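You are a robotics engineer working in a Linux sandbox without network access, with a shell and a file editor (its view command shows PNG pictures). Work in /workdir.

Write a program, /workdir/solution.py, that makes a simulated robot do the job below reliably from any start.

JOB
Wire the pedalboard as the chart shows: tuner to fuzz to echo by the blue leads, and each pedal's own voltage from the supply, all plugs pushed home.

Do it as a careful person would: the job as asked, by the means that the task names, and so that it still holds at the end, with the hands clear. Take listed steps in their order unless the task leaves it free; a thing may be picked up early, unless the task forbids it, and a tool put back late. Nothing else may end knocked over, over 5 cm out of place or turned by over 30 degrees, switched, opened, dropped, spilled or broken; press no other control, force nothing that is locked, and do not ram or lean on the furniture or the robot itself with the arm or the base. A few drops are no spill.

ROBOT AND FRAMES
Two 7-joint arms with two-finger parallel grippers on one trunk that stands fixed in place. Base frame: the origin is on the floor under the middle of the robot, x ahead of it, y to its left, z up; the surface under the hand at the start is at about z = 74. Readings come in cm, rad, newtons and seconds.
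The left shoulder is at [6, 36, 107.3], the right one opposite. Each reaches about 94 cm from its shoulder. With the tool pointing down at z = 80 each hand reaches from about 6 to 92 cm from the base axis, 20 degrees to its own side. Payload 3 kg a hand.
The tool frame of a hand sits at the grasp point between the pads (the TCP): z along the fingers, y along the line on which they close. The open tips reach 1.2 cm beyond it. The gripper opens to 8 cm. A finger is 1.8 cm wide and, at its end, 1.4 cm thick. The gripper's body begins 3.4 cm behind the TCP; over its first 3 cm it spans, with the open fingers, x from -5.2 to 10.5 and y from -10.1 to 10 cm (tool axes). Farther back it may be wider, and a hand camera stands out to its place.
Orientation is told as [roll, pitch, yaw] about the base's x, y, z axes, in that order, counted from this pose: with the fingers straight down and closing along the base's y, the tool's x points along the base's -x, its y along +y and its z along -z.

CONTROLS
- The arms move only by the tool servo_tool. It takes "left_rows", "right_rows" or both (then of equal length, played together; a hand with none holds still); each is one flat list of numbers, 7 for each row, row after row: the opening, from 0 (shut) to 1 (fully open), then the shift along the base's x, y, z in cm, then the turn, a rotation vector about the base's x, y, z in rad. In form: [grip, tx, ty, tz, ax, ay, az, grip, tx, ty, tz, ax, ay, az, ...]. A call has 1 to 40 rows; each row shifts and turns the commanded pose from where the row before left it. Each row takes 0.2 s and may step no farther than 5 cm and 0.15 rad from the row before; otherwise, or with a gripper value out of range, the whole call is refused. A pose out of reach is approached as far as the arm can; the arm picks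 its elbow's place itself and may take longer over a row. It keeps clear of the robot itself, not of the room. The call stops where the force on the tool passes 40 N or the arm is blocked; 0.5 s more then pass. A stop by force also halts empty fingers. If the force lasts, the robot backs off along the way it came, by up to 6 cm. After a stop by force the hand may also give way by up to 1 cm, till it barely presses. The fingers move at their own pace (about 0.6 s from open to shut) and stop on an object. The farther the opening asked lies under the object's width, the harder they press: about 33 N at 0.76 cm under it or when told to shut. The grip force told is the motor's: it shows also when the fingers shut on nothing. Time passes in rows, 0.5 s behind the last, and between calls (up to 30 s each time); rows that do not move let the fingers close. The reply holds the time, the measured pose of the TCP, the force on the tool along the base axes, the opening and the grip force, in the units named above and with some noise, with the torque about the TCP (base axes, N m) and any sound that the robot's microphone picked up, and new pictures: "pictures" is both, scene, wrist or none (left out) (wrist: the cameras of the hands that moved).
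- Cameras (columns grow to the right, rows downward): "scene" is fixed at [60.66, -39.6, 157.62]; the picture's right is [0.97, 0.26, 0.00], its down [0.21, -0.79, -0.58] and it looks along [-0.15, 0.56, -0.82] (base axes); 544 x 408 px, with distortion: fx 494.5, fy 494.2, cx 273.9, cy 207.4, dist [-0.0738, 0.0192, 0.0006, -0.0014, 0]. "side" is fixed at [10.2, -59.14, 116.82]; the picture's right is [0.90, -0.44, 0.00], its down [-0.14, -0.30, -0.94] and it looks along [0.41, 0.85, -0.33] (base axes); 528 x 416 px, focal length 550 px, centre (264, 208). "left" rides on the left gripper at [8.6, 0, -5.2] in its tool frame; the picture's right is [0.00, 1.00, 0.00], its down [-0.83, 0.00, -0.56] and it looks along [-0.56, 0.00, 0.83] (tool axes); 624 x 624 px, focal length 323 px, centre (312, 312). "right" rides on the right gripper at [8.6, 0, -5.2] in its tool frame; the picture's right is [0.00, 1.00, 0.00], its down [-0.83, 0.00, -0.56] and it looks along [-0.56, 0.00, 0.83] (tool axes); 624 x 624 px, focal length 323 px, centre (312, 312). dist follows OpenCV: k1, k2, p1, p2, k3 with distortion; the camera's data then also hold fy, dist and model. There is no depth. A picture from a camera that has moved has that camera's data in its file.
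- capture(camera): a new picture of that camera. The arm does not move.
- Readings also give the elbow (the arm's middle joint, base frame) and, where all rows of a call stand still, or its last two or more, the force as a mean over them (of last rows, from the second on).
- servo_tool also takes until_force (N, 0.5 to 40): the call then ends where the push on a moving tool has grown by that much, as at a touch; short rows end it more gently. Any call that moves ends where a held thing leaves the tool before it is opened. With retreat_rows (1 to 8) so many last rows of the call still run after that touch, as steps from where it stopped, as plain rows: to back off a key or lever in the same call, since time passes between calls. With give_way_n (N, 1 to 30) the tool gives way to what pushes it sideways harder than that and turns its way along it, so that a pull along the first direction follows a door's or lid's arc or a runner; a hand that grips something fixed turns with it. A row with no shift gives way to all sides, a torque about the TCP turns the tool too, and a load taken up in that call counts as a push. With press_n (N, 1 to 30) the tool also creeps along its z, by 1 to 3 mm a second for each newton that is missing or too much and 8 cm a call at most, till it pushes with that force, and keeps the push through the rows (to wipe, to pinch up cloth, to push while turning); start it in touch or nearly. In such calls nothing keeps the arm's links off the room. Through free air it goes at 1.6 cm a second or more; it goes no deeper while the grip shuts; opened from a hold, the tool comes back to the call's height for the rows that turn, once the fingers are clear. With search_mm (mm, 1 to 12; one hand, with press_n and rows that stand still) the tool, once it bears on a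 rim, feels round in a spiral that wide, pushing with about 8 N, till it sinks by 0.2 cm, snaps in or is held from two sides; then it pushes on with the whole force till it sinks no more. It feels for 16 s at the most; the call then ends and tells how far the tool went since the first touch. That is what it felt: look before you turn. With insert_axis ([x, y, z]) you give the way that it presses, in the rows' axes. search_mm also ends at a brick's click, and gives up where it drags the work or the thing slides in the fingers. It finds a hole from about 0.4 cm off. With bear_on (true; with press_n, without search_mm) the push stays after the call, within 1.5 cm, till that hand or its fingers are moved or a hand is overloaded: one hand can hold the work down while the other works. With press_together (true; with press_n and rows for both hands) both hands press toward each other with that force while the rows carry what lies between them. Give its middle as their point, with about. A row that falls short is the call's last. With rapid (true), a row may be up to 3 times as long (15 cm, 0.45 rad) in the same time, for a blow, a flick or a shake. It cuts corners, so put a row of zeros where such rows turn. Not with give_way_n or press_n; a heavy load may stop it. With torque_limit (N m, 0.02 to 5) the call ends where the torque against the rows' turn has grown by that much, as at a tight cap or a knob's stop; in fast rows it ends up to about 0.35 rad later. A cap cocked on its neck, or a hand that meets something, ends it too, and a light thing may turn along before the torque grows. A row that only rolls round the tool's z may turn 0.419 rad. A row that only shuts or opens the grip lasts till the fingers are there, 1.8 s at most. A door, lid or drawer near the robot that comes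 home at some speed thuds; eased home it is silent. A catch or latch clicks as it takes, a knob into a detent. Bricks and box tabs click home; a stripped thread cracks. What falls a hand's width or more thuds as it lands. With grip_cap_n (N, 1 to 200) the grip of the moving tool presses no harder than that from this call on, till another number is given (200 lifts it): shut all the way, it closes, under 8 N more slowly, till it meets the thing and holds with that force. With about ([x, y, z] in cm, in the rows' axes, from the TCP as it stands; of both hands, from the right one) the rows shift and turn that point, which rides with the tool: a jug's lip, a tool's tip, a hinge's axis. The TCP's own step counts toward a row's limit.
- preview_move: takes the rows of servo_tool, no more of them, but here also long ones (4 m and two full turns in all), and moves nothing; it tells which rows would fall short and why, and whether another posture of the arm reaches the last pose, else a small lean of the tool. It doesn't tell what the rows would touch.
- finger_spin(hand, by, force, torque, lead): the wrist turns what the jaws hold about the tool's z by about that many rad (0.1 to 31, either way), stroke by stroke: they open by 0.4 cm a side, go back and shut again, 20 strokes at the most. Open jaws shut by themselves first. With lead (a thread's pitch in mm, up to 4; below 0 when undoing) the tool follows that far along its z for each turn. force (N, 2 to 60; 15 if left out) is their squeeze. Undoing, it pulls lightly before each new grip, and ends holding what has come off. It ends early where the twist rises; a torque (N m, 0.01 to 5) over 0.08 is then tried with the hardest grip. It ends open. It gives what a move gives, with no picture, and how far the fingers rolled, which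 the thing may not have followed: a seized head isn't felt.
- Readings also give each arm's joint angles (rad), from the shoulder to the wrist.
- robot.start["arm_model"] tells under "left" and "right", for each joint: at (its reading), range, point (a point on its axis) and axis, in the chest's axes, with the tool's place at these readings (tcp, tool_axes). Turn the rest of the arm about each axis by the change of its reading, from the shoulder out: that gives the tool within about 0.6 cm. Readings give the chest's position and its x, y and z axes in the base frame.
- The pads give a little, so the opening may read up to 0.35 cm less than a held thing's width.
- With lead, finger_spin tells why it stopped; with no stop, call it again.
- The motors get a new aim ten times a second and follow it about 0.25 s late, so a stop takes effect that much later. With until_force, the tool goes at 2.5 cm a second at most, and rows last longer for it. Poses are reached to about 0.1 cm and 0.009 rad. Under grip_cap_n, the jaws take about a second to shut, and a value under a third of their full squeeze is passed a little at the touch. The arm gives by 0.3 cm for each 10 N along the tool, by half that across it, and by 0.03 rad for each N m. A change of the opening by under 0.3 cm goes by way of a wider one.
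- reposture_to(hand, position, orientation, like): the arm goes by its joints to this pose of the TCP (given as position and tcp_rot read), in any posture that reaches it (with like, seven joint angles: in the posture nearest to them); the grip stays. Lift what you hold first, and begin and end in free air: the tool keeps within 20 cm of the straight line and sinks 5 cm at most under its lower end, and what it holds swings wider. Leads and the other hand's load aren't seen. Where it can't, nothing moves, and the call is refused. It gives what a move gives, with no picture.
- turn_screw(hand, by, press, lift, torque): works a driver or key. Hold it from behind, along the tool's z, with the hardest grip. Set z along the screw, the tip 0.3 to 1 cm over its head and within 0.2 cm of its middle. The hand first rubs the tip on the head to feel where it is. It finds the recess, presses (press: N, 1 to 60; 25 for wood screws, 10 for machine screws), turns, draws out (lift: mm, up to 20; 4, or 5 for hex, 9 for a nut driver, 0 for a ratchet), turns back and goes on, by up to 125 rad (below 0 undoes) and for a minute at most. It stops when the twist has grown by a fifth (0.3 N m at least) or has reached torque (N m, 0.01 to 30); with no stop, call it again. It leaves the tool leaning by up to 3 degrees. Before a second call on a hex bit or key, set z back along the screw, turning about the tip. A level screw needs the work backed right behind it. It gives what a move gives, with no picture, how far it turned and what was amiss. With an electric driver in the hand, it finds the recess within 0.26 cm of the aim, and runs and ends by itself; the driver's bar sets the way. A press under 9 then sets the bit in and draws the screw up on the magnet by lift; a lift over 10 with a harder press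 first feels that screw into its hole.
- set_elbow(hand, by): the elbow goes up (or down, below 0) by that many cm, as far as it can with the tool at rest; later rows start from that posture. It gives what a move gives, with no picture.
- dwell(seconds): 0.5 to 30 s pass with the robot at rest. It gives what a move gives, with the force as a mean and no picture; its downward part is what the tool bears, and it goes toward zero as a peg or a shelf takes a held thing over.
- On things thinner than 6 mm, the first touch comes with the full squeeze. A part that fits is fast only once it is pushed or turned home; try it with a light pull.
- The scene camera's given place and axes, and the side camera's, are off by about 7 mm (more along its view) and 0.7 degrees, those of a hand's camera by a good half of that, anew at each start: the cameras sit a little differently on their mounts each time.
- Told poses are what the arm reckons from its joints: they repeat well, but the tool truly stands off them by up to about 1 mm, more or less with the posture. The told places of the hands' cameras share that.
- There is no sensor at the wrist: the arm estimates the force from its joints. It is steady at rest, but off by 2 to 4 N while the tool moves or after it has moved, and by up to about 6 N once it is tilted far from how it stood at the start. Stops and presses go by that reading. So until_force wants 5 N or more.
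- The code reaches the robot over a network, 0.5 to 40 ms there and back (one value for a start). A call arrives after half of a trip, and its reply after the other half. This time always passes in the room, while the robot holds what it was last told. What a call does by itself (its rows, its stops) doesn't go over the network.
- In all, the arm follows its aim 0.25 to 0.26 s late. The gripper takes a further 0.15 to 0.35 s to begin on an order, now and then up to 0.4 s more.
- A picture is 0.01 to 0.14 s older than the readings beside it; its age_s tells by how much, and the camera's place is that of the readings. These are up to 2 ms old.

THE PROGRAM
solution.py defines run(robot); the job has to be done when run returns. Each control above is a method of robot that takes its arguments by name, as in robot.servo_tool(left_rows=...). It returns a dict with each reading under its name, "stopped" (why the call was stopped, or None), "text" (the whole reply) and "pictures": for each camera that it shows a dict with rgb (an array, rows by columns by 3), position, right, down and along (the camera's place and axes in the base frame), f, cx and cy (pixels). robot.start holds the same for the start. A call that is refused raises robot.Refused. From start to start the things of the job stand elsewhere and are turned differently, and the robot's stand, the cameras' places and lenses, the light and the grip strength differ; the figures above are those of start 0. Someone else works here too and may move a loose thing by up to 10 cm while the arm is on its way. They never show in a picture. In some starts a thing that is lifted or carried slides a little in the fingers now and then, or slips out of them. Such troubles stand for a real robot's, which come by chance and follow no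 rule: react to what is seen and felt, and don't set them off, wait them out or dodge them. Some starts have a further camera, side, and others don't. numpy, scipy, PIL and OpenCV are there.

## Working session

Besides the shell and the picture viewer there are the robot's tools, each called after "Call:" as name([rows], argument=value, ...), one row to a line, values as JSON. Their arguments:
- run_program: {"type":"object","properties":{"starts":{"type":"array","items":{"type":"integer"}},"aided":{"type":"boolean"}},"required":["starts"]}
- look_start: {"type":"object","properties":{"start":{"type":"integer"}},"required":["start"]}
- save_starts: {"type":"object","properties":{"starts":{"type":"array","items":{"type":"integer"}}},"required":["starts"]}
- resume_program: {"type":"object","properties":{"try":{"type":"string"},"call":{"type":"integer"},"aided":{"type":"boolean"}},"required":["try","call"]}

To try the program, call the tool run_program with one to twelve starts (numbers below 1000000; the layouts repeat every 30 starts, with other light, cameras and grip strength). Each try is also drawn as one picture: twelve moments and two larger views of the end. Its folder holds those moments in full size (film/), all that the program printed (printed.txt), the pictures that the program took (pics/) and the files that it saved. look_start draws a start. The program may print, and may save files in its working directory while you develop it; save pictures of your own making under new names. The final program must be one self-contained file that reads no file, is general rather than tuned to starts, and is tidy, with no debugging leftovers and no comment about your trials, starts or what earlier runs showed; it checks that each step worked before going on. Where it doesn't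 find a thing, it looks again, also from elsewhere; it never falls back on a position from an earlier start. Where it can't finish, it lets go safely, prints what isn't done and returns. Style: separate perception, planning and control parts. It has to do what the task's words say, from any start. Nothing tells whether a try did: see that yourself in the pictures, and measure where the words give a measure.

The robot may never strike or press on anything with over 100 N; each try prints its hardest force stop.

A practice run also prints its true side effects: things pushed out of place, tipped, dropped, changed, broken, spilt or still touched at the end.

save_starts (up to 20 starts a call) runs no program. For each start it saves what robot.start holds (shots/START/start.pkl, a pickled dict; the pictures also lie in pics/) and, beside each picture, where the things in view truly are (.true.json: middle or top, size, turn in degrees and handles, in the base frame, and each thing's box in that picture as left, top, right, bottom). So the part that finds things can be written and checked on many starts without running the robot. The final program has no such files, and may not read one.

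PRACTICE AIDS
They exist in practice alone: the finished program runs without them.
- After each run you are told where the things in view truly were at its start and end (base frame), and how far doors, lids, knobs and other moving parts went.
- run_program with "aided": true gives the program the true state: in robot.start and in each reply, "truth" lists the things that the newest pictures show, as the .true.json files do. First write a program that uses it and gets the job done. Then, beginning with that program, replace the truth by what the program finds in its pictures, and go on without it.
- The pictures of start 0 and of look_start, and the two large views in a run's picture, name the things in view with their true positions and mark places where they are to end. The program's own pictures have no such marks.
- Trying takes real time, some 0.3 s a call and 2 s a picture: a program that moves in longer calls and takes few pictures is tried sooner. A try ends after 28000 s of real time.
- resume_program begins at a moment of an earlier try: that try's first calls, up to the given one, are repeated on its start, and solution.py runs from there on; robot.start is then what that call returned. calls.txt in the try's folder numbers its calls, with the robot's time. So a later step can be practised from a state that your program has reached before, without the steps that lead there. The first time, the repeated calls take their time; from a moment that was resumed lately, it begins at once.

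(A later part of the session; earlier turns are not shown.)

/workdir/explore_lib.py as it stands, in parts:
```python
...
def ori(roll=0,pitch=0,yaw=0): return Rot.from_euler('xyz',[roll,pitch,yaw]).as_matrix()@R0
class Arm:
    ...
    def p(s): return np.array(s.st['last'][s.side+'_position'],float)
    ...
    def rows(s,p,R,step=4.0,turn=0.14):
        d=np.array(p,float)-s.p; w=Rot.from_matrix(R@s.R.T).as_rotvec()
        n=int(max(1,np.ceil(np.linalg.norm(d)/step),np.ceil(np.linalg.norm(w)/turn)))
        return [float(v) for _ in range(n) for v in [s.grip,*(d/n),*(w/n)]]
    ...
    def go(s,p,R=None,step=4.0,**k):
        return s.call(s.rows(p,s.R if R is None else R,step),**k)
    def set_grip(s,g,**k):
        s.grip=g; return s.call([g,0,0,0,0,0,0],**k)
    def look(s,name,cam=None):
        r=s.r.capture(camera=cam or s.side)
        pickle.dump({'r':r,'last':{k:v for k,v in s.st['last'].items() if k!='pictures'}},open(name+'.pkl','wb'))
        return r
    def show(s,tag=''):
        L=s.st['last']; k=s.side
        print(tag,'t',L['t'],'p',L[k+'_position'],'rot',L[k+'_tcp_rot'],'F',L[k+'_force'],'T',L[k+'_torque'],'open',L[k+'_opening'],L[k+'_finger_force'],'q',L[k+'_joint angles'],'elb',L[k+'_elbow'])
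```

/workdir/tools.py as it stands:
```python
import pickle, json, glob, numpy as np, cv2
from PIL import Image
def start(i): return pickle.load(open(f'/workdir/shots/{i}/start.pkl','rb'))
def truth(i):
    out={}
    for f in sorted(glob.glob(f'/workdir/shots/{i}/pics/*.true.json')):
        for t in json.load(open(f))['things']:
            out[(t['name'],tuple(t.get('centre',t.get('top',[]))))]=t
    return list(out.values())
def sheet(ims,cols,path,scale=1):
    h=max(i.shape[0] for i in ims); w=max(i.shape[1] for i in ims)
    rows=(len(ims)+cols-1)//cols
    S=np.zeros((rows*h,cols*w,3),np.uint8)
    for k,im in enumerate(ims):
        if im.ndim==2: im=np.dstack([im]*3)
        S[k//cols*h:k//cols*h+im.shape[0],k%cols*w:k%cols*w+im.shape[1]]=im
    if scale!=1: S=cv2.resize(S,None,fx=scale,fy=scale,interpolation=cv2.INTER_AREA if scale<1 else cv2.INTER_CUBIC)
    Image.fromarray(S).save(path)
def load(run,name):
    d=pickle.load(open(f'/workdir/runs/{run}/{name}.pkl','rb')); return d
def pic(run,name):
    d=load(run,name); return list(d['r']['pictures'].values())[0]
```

View /workdir/tmp/a.png

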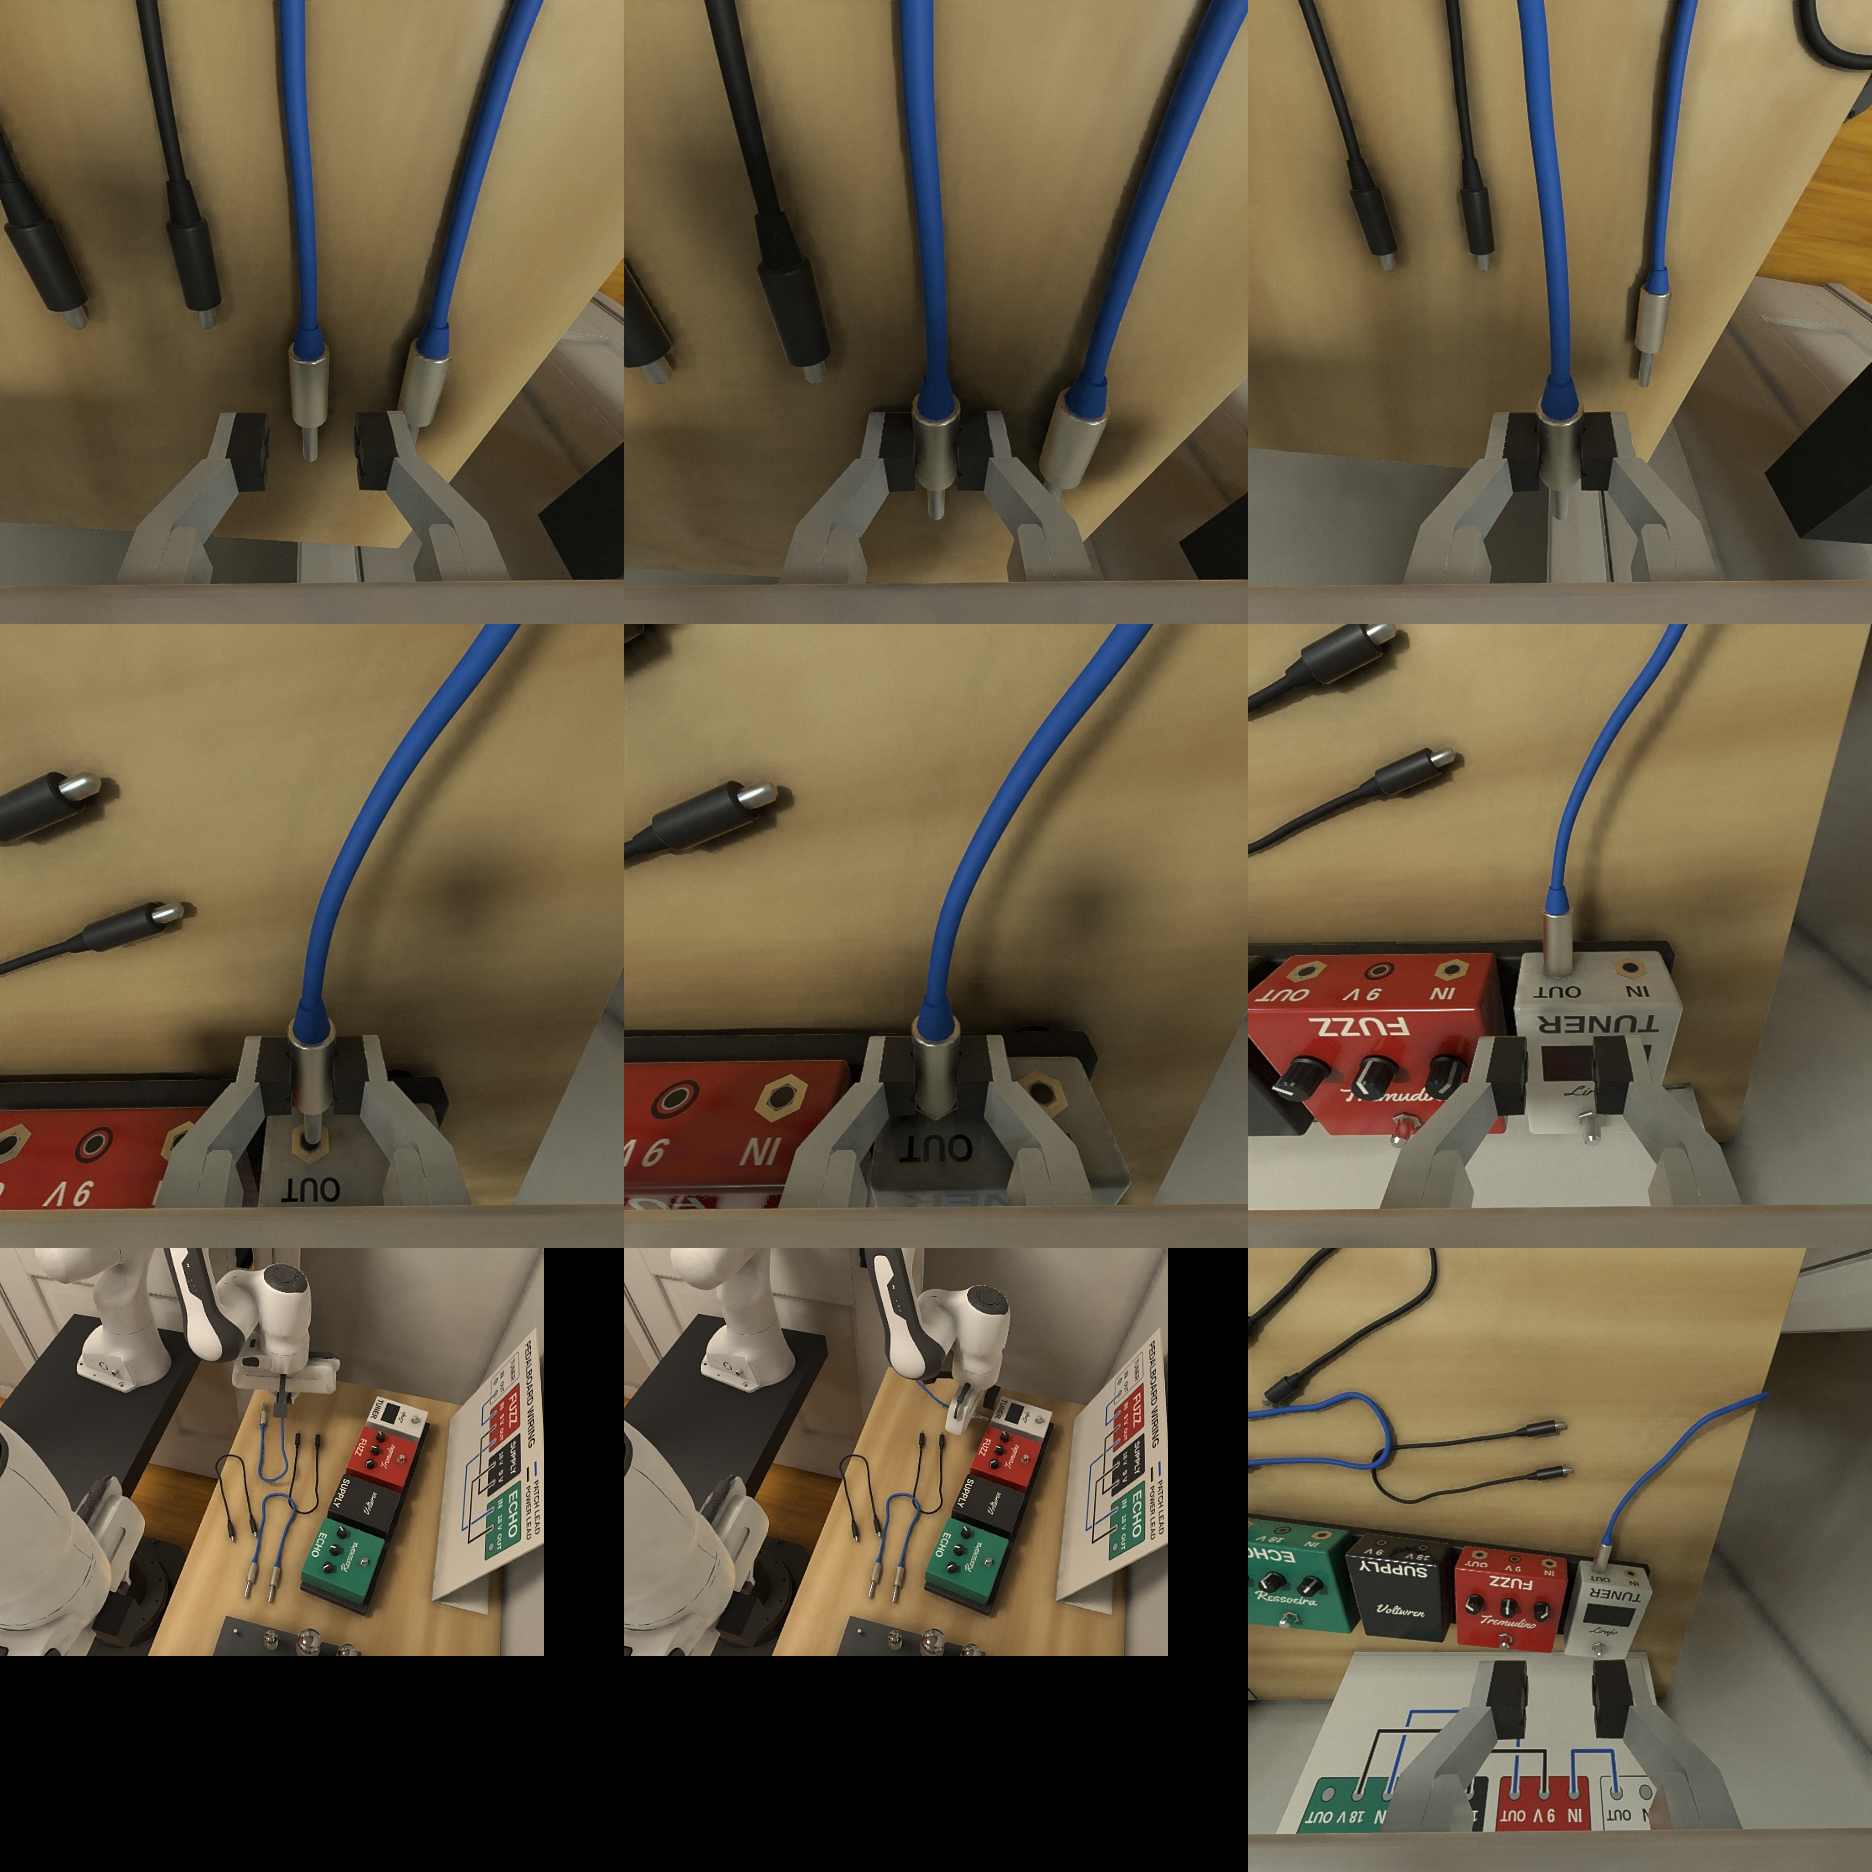

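```bash
cd /workdir && cat explore_lib.py > solution.py; cat >> solution.py <<'E'
import time
Z=np.array([0,0,1.])
def run(robot):
    st={'last':robot.start}
    L=Arm(robot,'left',st); Rr=Arm(robot,'right',st)
    t=time.time()
    Rr.go([45,-10,100],ori(0,-0.5,1.57));
    Rr.go([45,-2,92],ori(0,-0.75,1.57)); Rr.show('obs')
    yaw=np.radians(-9); f=np.array([np.cos(yaw),np.sin(yaw),0]); l=np.array([-f[1],f[0],0]); c=np.array([64.5,12.9,0])-6.15*f
    n=[0]
    def tr():
        r=L.look('s%d'%n[0],'scene'); Rr.look('r%d'%n[0]); print(n[0],L.p,[(x['name'][:5],x['centre'],x['yaw'],x['tilt']) for x in r['truth'] if 'patch plug' in x['name']][:2]); n[0]+=1; return r
    def pick(cen,a,kind):
        d=np.array([np.cos(a),np.sin(a),0])
        off=-1.0 if kind=='patch' else -0.3
        g=np.array(cen)+off*d; g[2]=75.3
        L.grip=0.36
        L.go([*L.p[:2],90]); L.go([*g[:2],84],ori(0,0,a)); L.go([*g[:2],77.5],ori(0,0,a))
        L.go(g,ori(0,0,a),step=0.5,until_force=8)
        L.set_grip(0); return g
    a=np.radians(100.5)
    g=pick([43.2,28.7,74.7],a,'patch')
    for z in (80,86,93,100,107,114,121):
        L.go([44,g[1]-min(z-80,10)*0.3,z],step=1); tr()
    L.show()
    robot.dwell(seconds=0.7); tr()
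    robot.dwell(seconds=3); tr()
    for z in (110,100,90,80):
        L.go([44,25,z],step=1); tr()
    print('wall',time.time()-t)
E
```

```text
(no output)
```

Call:
run_program(starts=[0], aided=true)

```text
start 0: the program ran to its end; ended at 43 s after 46 calls; force stops 0; side effects: pb patch0 b is still touched; picture: runs/005_start0/film.png
truly, at the start (base frame, cm): blue patch lead middle [43.2, 17.2, 74.3]; patch plug middle [39.0, 28.0, 74.7], turned 10.0 degrees; patch plug middle [43.2, 28.7, 74.7], turned 11.0 degrees; blue patch lead middle [48.1, 3.1, 74.4]; patch plug middle [50.8, -8.1, 74.7], turned -176.0 degrees; patch plug middle [46.7, -8.4, 74.7], turned -176.0 degrees; black power lead middle [51.3, 13.9, 74.3]; power plug middle [47.4, 23.6, 74.5], turned 10.0 degrees; power plug middle [51.6, 24.3, 74.5], turned 10.0 degrees; black power lead middle [37.8, 9.6, 74.3]; power plug middle [44.4, 1.5, 74.5], turned -152.0 degrees; power plug middle [40.7, -0.4, 74.5], turned -152.0 degrees; door lever middle [23.9, 55.1, 102.1], turned to -0.0 degrees (shut 0.0, open 40.0); pedalboard middle [64.5, 12.9, 77.9], turned -99.0 degrees; small valve middle [53.4, -18.4, 78.2], turned -30.0 degrees; fuse middle [47.5, -18.4, 76.0], turned -90.0 degrees
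truly, at the end (base frame, cm): blue patch lead middle [44.6, 14.3, 76.2]; patch plug middle [37.5, 23.6, 74.7], turned 27.0 degrees; patch plug middle [43.7, 26.0, 79.4], turned 11.0 degrees; blue patch lead middle [48.1, 3.1, 74.4]; patch plug middle [50.8, -8.1, 74.7], turned -176.0 degrees; patch plug middle [46.7, -8.4, 74.7], turned -176.0 degrees; black power lead middle [51.3, 13.9, 74.3]; power plug middle [47.4, 23.6, 74.5], turned 10.0 degrees; power plug middle [51.6, 24.3, 74.5], turned 10.0 degrees; black power lead middle [37.8, 9.6, 74.3]; power plug middle [44.4, 1.5, 74.5], turned -152.0 degrees; power plug middle [40.7, -0.4, 74.5], turned -152.0 degrees; fuse middle [47.5, -18.4, 76.0], turned -90.0 degrees; small valve middle [53.4, -18.4, 78.2], turned -30.0 degrees; pedalboard middle [64.5, 12.9, 77.9], turned -99.0 degrees; rectifier valve middle [59.2, -18.4, 79.4], turned -65.0 degrees
truly, parts that move: door lever turns from 0 (shut) to 40 (open) degrees: -0 at the start, -0 to -0 on the way, -0 at the end
obs t 4.2 p [44.99, -1.99, 91.99] rot [0.0, -0.747, 1.567] F [-1.3, 2.3, 1.4] T [-0.46, -0.16, -0.14] open 7.99 0.0 q [1.08, 0.112, -0.447, 2.449, 1.47, 0.621, -2.197] elb [14.3, -28.01, 137.89]
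0 [43.95 27.79 80.  ] [('patch', [38.8, 27.9, 74.7], 11.0, 90), ('patch', [43.7, 28.8, 79.4], 10.0, 90)]
1 [44.   25.87 86.06] [('patch', [38.4, 27.9, 74.7], 15.0, 90), ('patch', [43.8, 26.9, 85.5], 10.0, 90)]
2 [44.   24.72 93.02] [('patch', [39.1, 24.2, 75.4], 53.0, 71), ('patch', [43.8, 25.7, 92.4], 10.0, 90)]
3 [ 44.    24.74 100.05] [('patch', [39.9, 21.1, 76.6], 99.0, 45), ('patch', [43.8, 25.7, 99.5], 10.0, 90)]
4 [ 43.99  24.75 106.9 ] [('patch', [42.0, 16.8, 77.4], 145.0, 18), ('patch', [43.8, 25.8, 106.3], 10.0, 90)]
5 [ 44.02  24.77 114.06] [('patch', [44.2, 15.0, 83.1], 159.0, 5), ('patch', [43.8, 25.7, 113.5], 10.0, 90)]
6 [ 44.03  24.66 121.02] [('patch', [43.9, 14.9, 90.1], 158.0, 6), ('patch', [43.9, 25.7, 120.4], 10.0, 90)]
 t 26.5 p [44.03, 24.66, 121.02] rot [0.0, -0.003, 1.754] F [-0.8, 0.6, -0.5] T [-0.07, 0.05, -0.01] open 1.26 33.3 q [0.36, -0.511, -0.054, 2.22, -0.03, 1.433, 2.072] elb [-1.61, 39.29, 138.9]
7 [ 44.03  24.66 121.02] [('patch', [44.1, 15.2, 90.0], 159.0, 6), ('patch', [43.9, 25.6, 120.4], 10.0, 90)]
8 [ 44.03  24.66 121.02] [('patch', [44.1, 15.2, 90.0], 159.0, 6), ('patch', [43.9, 25.6, 120.4], 10.0, 90)]
9 [ 44.04  25.02 109.95] [('patch', [44.2, 15.2, 79.0], 160.0, 6), ('patch', [43.8, 26.0, 109.4], 10.0, 90)]
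10 [ 44.07  25.04 100.01] [('patch', [43.8, 14.3, 77.4], 109.0, 22), ('patch', [43.9, 26.0, 99.4], 11.0, 90)]
11 [43.98 24.99 89.99] [('patch', [37.0, 23.4, 74.8], 42.0, 82), ('patch', [43.8, 26.0, 89.4], 11.0, 90)]
12 [43.96 25.04 79.99] [('patch', [37.5, 23.6, 74.7], 27.0, 90), ('patch', [43.7, 26.0, 79.4], 11.0, 90)]
wall 73.10292649269104
```

```bash
cd /workdir && python3 -c "
from tools import *
R='005_start0'
sheet([pic(R,'s%d'%n)['rgb'][:330,60:460] for n in [1,2,3,4,5,6,8,10,11,12]],5,'tmp/a.png')
"
```

```text
(no output)
```

View /workdir/tmp/a.png

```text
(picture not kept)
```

```bash
cd /workdir && python3 -c "
from tools import *
R='005_start0'
sheet([pic(R,'r%d'%n)['rgb'][::-1,::-1][40:560,130:500] for n in [1,2,3,4,5,6,8,10,11,12]],5,'tmp/b.png')
"
```

```text
(no output)
```

View /workdir/tmp/b.png

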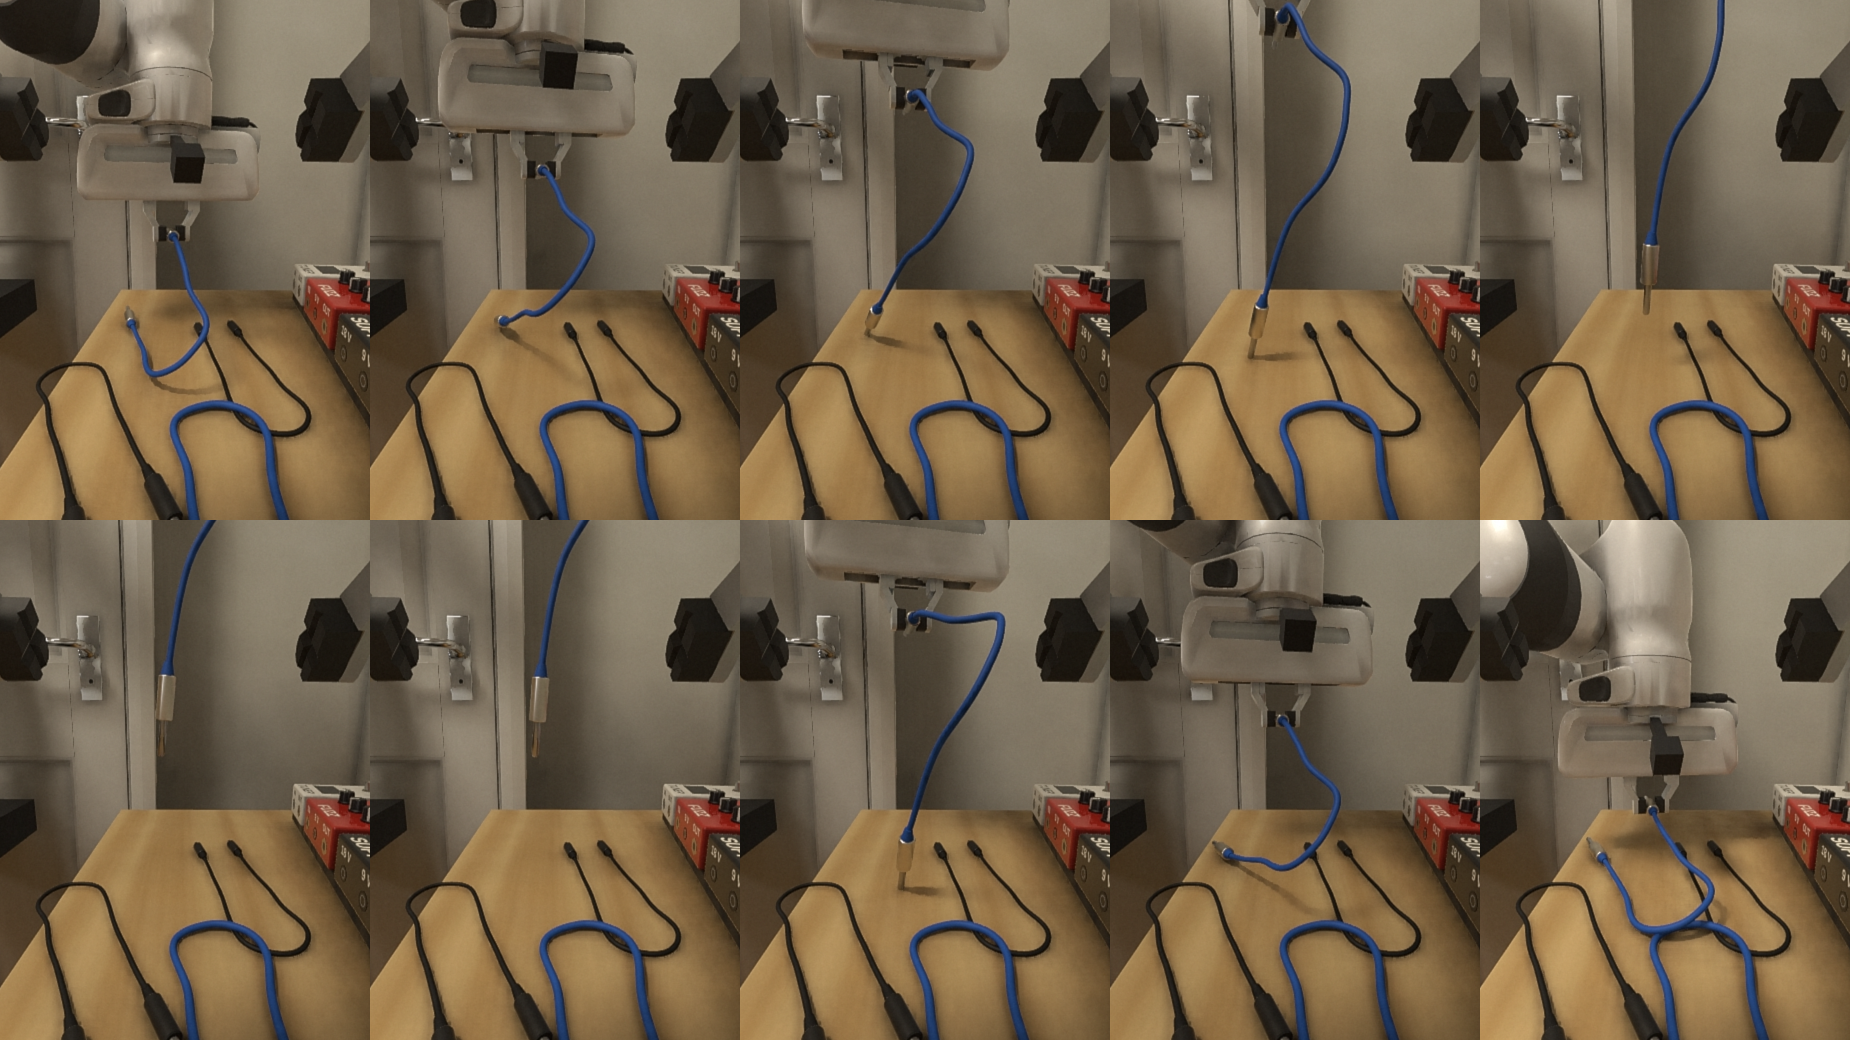

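```bash
cd /workdir
cat > coarse.py <<'E'
from tools import *
import time
def project(p,X):
    R=np.array([p['right'],p['down'],p['along']]); Y=(X-p['position'])@R.T
    z=np.maximum(Y[...,2],1e-3); x=Y[...,0]/z; y=Y[...,1]/z
    ok=(Y[...,2]>1)&(abs(x)<1.1)&(abs(y)<1.1)
    if 'dist' in p:
        k1,k2,p1,p2,k3=p['dist']; r2=x*x+y*y; g=1+k1*r2+k2*r2**2+k3*r2**3
        x,y=x*g+2*p1*x*y+p2*(r2+2*x*x),y*g+p1*(r2+2*y*y)+2*p2*x*y
    uv=np.stack([x*p['f']+p['cx']-.5,y*p.get('fy',p['f'])+p['cy']-.5],-1); uv[~ok]=-99
    return uv.astype(np.float32)
def masks(rgb):
    r,g,b=cv2.GaussianBlur(rgb.astype(np.float32),(0,0),1).transpose(2,0,1)+4
    return ((r>2.3*g)&(r>2*b)&(b>0.5*g)).astype(np.float32),((g>1.5*r)&(g>b)).astype(np.float32)
def coarse(pics):
    st=0.5; xs=np.arange(15,120,st); ys=np.arange(-60,75,st)
    X=np.stack(np.broadcast_arrays(xs[:,None],ys[None],80.5),-1)
    red=grn=0
    for p in pics:
        uv=project(p,X); r,g=masks(p['rgb']); red=red+cv2.remap(r,uv,None,1); grn=grn+cv2.remap(g,uv,None,1)
    best=(-1,)
    k=np.arange(-56,57)*st
    for a in np.radians(np.arange(-40,41,1.5)):
        f=k[:,None]*np.cos(a)+k[None]*np.sin(a); s=-k[:,None]*np.sin(a)+k[None]*np.cos(a)
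        sc=[]
        for m,mid in((red,6.8),(grn,-15.6)):
            d=np.maximum(abs(s-mid)-5.4,abs(f-5.35)-5.35)
            T=(np.clip(0.5-d/st,0,1)*1.5-0.5*(d<3)).astype(np.float32)
            sc.append(np.maximum(cv2.filter2D(m,-1,T,borderType=0),0)*st*st/115)
        S=np.sqrt(sc[0]*sc[1]); i,j=np.unravel_index(S.argmax(),S.shape)
        if S[i,j]>best[0]: best=(S[i,j],xs[i],ys[j],a)
    return best
if __name__=='__main__':
    B={}
    for i in range(30):
        d=start(i); b=coarse(list(d['pictures'].values())); B[i]=b
        F=np.array([np.cos(b[3]),np.sin(b[3])]); L=np.array([-F[1],F[0]])
        o=''
        for t in truth(i):
            if 'plug' in t['name']:
                c=np.array(t['centre'][:2])-b[1:3]; o+=' %s(%5.1f,%4.1f,%4d)'%('B' if 'patch' in t['name'] else 'k',c@L,-c@F,(t['yaw']+90-np.degrees(b[3])+180)%360-180)
        print(i,'%.1f [%.1f %.1f %3d]'%(*b[:3],np.degrees(b[3])),o)
    pickle.dump(B,open('tmp/boards.pkl','wb'))
E
time python3 coarse.py
```

```text
0 1.4 [59.0 12.0  -4]  B( 14.6,21.1, 104) B( 15.6,16.9, 105) B(-20.6, 6.8, -82) B(-21.2,10.8, -82) k( 10.8,12.4, 104) k( 11.8, 8.2, 104) k(-11.5,13.8, -58) k(-13.6,17.4, -58)
1 1.8 [70.5 16.0   0]  B( 17.2,22.1,  86) B( 17.0,17.9,  86) B(-13.2, 4.2,-100) B(-12.4, 8.3,-102) k( 10.4, 9.3,  95) k( 10.4, 4.6,  95) k(-22.3, 6.6, -58) k(-24.5,10.1, -58)
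2 1.7 [58.5 10.0  -4]  B( 25.2,21.3,  81) B( 24.6,17.2,  81) B(-13.0, 5.6, -47) B(-15.9, 8.7, -47) k( 26.3,11.6,  90) k( 26.3, 7.3,  90) k(-11.2,16.0,-108) k( -9.9,20.0,-108)
3 1.6 [65.5 19.0  12]  B( 17.1,13.4,  70) B( 15.7, 9.4,  70) B(-20.6, 7.4, 119) B(-20.0,10.3,  88) k(  8.1, 6.4,  85) k(  8.7, 2.4,  85) k(-18.1,15.2,-124) k(-16.0,18.5,-126)
4 0.8 [66.5 17.5   2]  B( 19.7,15.8,  73) B( 18.4,11.8,  73) B(-28.0, 3.0,-106) B(-26.9, 7.0,-106) k(  9.3, 7.8,  67) k(  6.8, 3.4,  62) k(-19.0,12.9,-101) k(-17.1,18.0,-103)
5 1.2 [67.5 10.5   0]  B( 24.1,12.8,  84) B( 23.9, 9.9,  87) B( -6.5, 1.0, -94) B( -6.2, 5.2, -94) k( 29.7, 4.8,  93) k( 30.0, 0.6,  93) k( -1.4, 8.7, -97) k( -0.9,14.4,-100)
6 1.5 [59.5 15.0  -1]  B( 21.8,20.3,  80) B( 20.9,16.2,  80) B(-14.1, 7.9, -89) B(-14.2,12.1, -89) k( 26.8, 5.5, 110) k( 28.3, 1.6, 110) k( -8.3,15.8, -71) k( -9.7,19.7, -70)
7 1.4 [70.5 12.0   3]  B( 14.0,20.0, 113) B( 15.7,16.2, 113) B(-20.5, 8.0, -71) B(-21.7,11.9, -71) k( 19.2, 9.7,  93) k( 19.5, 5.6,  93) k(-20.2,19.5, -83) k(-20.7,23.6, -83)
8 1.8 [62.5 23.0  -7]  B( 15.5,20.6,  69) B( 14.0,16.6,  69) B(-16.7, 4.2, -85) B(-16.8, 8.4, -88) k(  4.1,14.1, 130) k(  7.4, 7.3, 111) k(-19.8,14.0, -85) k(-20.2,18.2, -85)
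9 1.4 [58.5 8.5  11]  B( 24.9,15.0,  58) B( 22.6,11.9,  57) B( -9.8, 7.8,-103) B( -8.8,11.8,-104) k( 15.4, 8.0,  66) k( 14.5, 4.4,  63) k( -8.9,15.7, -94) k( -9.0,19.5, -96)
10 1.4 [63.0 16.5  -8]  B( 20.7,22.7,  84) B( 20.0,18.7,  82) B(-17.1, 4.0, -86) B(-17.2, 8.1, -87) k( 13.3,13.7, 119) k( 15.4,10.1, 119) k(-10.9,13.3, -67) k(-12.7,17.2, -67)
11 0.9 [64.5 11.5  -4]  B( 20.4,18.3, 103) B( 21.4,14.2, 102) B(-18.6, 0.7, -90) B(-18.6, 4.9, -90) k( 12.4, 6.9,  61) k( 11.9, 4.4,  72) k(-22.5,11.3, -76) k(-23.5,15.3, -76)
12 1.8 [65.0 18.5   2]  B( 20.5,17.1,  86) B( 20.5,12.9,  86) B(-13.8, 4.1, -83) B(-14.3, 8.3, -83) k( 26.2, 8.2,  99) k( 26.9, 4.1,  99) k( -8.2,13.8, -85) k( -9.0,18.0, -81)
13 1.5 [58.0 12.0  -5]  B( 17.4,21.8,  81) B( 16.8,17.6,  81) B(-19.5, 3.5, -72) B(-20.9, 8.0, -76) k( 10.1, 9.2, 102) k( 10.9, 5.1, 101) k(-22.7,12.1,-105) k(-21.6,16.1,-105)
14 1.3 [67.0 20.5   0]  B(  6.5,17.9,  92) B(  6.7,13.7,  92) B(-15.8, 1.4,-117) B(-13.9, 5.1,-117) k( 14.1, 5.9,  92) k( 14.2, 1.7,  92) k(-26.1, 4.7,-105) k(-24.9, 8.8,-105)
15 1.5 [71.5 15.0  -1]  B( 23.3,22.8, 100) B( 24.1,18.6, 100) B(-11.3, 8.1, -51) B(-14.0,11.4, -50) k( 21.7, 8.6,  73) k( 20.4, 4.6,  73) k( -1.6,16.6, -56) k( -4.7,23.2, -71)
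16 1.5 [77.5 9.0  -2]  B( 11.6,19.2,  88) B( 11.5,15.2,  89) B(-17.6, 4.0, -84) B(-18.0, 8.2, -84) k( 29.4, 9.9,  89) k( 29.4, 5.7,  89) k( -5.5,14.9,-110) k( -4.0,18.7,-110)
17 1.1 [66.5 12.0  -1]  B( 16.9,17.1, 118) B( 18.9,13.3, 119) B(-21.4, 3.4,-107) B(-20.1, 7.4,-109) k( 12.6, 6.1,  91) k( 13.7, 4.2, 106) k(-17.2,12.7, -92) k(-17.1,16.9, -92)
18 1.7 [65.5 12.5  -2]  B( 22.8,16.9,  92) B( 23.0,12.7,  92) B(-18.5, 3.5, -84) B(-18.9, 7.6, -86) k( 14.0,10.1,  87) k( 13.8, 6.0,  86) k(-19.9,12.8, -87) k(-20.2,17.0, -87)
19 1.7 [72.0 10.5   3]  B( 15.5,15.0,  94) B( 15.6,11.0,  96) B(-16.3, 6.7, -95) B(-15.5,11.0, -97) k( 24.0, 7.7,  84) k( 23.6, 3.6,  84) k( -4.7,15.0, -99) k( -5.7,18.6, -89)
20 1.7 [62.5 20.5  -1]  B( 20.2,18.6,  79) B( 19.5,14.4,  79) B(-13.3, 5.8, -78) B(-13.9, 9.0, -75) k( 17.2,10.3,  95) k( 17.6, 6.1,  95) k(-26.4,15.3, -96) k(-25.9,19.5, -96)
21 1.3 [55.5 17.0  -4]  B( 18.7,17.5,  86) B( 18.4,13.3,  86) B(-24.5, 2.4, -84) B(-24.9, 6.6, -84) k( 11.9,10.2,-118) k( 11.4, 7.7,-148) k(-24.1,10.2, -82) k(-27.2,14.1, -80)
22 1.5 [67.0 16.0  -4]  B( 11.2,20.8,  90) B( 11.4,16.5,  89) B(-25.0, 4.0, -87) B(-25.2, 8.2, -87) k( 18.5,10.1,  84) k( 18.1, 5.9,  84) k(-16.0,14.3, -68) k(-17.6,18.2, -68)
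23 1.4 [69.0 16.5   0]  B(  9.9,17.8,  81) B(  9.1,13.5,  81) B(-18.0, 7.5,-114) B(-16.2,11.2,-116) k( 18.5,14.0,  78) k( 17.6, 9.9,  77) k(-27.4, 3.5,-106) k(-26.1, 7.6,-106)
24 1.7 [69.0 11.0  -1]  B( 15.3,15.7,  99) B( 16.1,11.6,  98) B(-21.1, 2.3,-102) B(-20.2, 6.4,-102) k( 24.4, 7.6, 101) k( 25.1, 3.5, 101) k(-11.9,11.5,-105) k(-10.8,15.5,-105)
25 1.6 [69.0 13.0  -7]  B(  5.2,19.9, 102) B(  6.2,15.8, 102) B(-15.5, 4.4, -94) B(-15.4, 8.7, -94) k( 16.3,14.7, 129) k( 18.3,11.0, 123) k(-16.1,16.6, -95) k(-16.5,19.9, -88)
26 1.4 [72.5 9.0  -4]  B( 21.3,19.1, 114) B( 23.3,15.5, 114) B(-16.6, 3.9, -82) B(-17.0, 7.9, -84) k( 15.5,10.5,  65) k( 11.8, 6.1,  60) k( -8.7,15.6,-107) k( -9.7,17.3, -92)
27 1.6 [61.5 12.0   2]  B( 19.1,16.7,  83) B( 18.6,12.6,  83) B(-20.1, 4.5,-109) B(-18.7, 8.5,-109) k( 21.4, 7.5,  78) k( 20.5, 3.3,  78) k(-23.3,15.1,-117) k(-21.4,18.9,-117)
28 2.1 [67.5 14.0   2]  B( 20.9,16.9,  65) B( 19.1,13.0,  65) B(-23.2, 6.1,-116) B(-21.4, 9.9,-116) k( 20.5, 7.7,  94) k( 20.7, 3.6,  94) k(-17.2,14.0, -94) k(-17.0,18.2, -94)
29 1.7 [72.0 21.0   8]  B( 10.6,15.6,  94) B( 10.5,11.6,  94) B(-19.2, 8.0, -96) B(-18.7,12.2, -97) k( 17.5, 6.6,  80) k( 16.7, 2.5,  80) k(-25.0,17.7,-108) k(-23.7,21.7,-108)
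real	0m8.311s
user	0m8.217s
sys	0m0.128s
```

```bash
cd /workdir && cat explore_lib.py > solution.py; cat >> solution.py <<'E'
import time
Z=np.array([0,0,1.])
def run(robot):
    st={'last':robot.start}
    L=Arm(robot,'left',st); Rr=Arm(robot,'right',st)
    t=time.time()
    Rr.go([40,-30,110],ori())
    r=robot.preview_move(left_rows=[1,25,-60,-30,0,0,-1.5]); print(r)
    r=robot.preview_move(left_rows=[1,0,0,-20,0,0,2.5]); print(r)
    r=robot.preview_move(left_rows=[1,0,0,-20,0,0,0]); print(r)
    yaw=np.radians(-9); f=np.array([np.cos(yaw),np.sin(yaw),0]); l=np.array([-f[1],f[0],0]); c=np.array([64.5,12.9,0])-6.15*f
    def touch(xy,R,z0,z1,tag):
        L.go([*xy[:2],z0+1],R);L.go([*xy[:2],z0],R)
        r=L.r.servo_tool(left_rows=L.rows([*xy[:2],z1],R,step=0.15),until_force=6); st['last']=r
        print(tag,'z %.2f'%L.p[2],'stop' if r['stopped'] else 'free',r['left_force'],r['left_torque'],r['left_opening'])
        L.go([*xy[:2],z0+1],R)
    L.grip=0.25
    L.go([48,37,85],ori())
    for roll in (0,8,16,24): touch([48,37],ori(np.radians(roll),0,0),77,74.6,f'roll {roll}')
    for pitch in (-10,-20,15,30): touch([48,37],ori(0,np.radians(pitch),0),77,74.6,f'pitch {pitch}')
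    for d in (10.6,10.1,9.7,9.3,8.8,8):
        touch(c+18*l-d*f,ori(0,0,yaw+np.pi/2),78,75.6,f'side d {d}')
    L.go([48,33,80],ori(0,0,yaw))
    for d in (5,4,3.2,2.8,2.4,2.0):
        touch(c+24*l-d*f,ori(0,0,yaw),78,75.6,f'front d {d}')
    L.go([48,33,80],ori(0,0,yaw))
    for d in (5,4,3.2):
        touch(c+18*l-d*f,ori(0,0,yaw),78,75.6,f'front mid d {d}')
    L.go([48,33,80],ori(0,0,yaw))
    for d in (10.6,10.1,9.7,9.3,8.8):
        touch(c+22.5*l-d*f,ori(0,0,yaw-np.pi/2) if 0 else ori(0,0,yaw+np.pi/4),78,75.6,f'diag d {d}')
    L.go([48,20,105],ori(0,0,0))
    Rr.go([48,-10,100],ori(0,-0.5,1.57));
    Rr.go([48,-3,109],ori(0,-0.95,1.57)); Rr.look('side'); L.show()
    L.go([48,20,105],ori(0,0,1.57)); Rr.look('back'); L.show()
    print('wall',time.time()-t)
E
```

```text
(no output)
```

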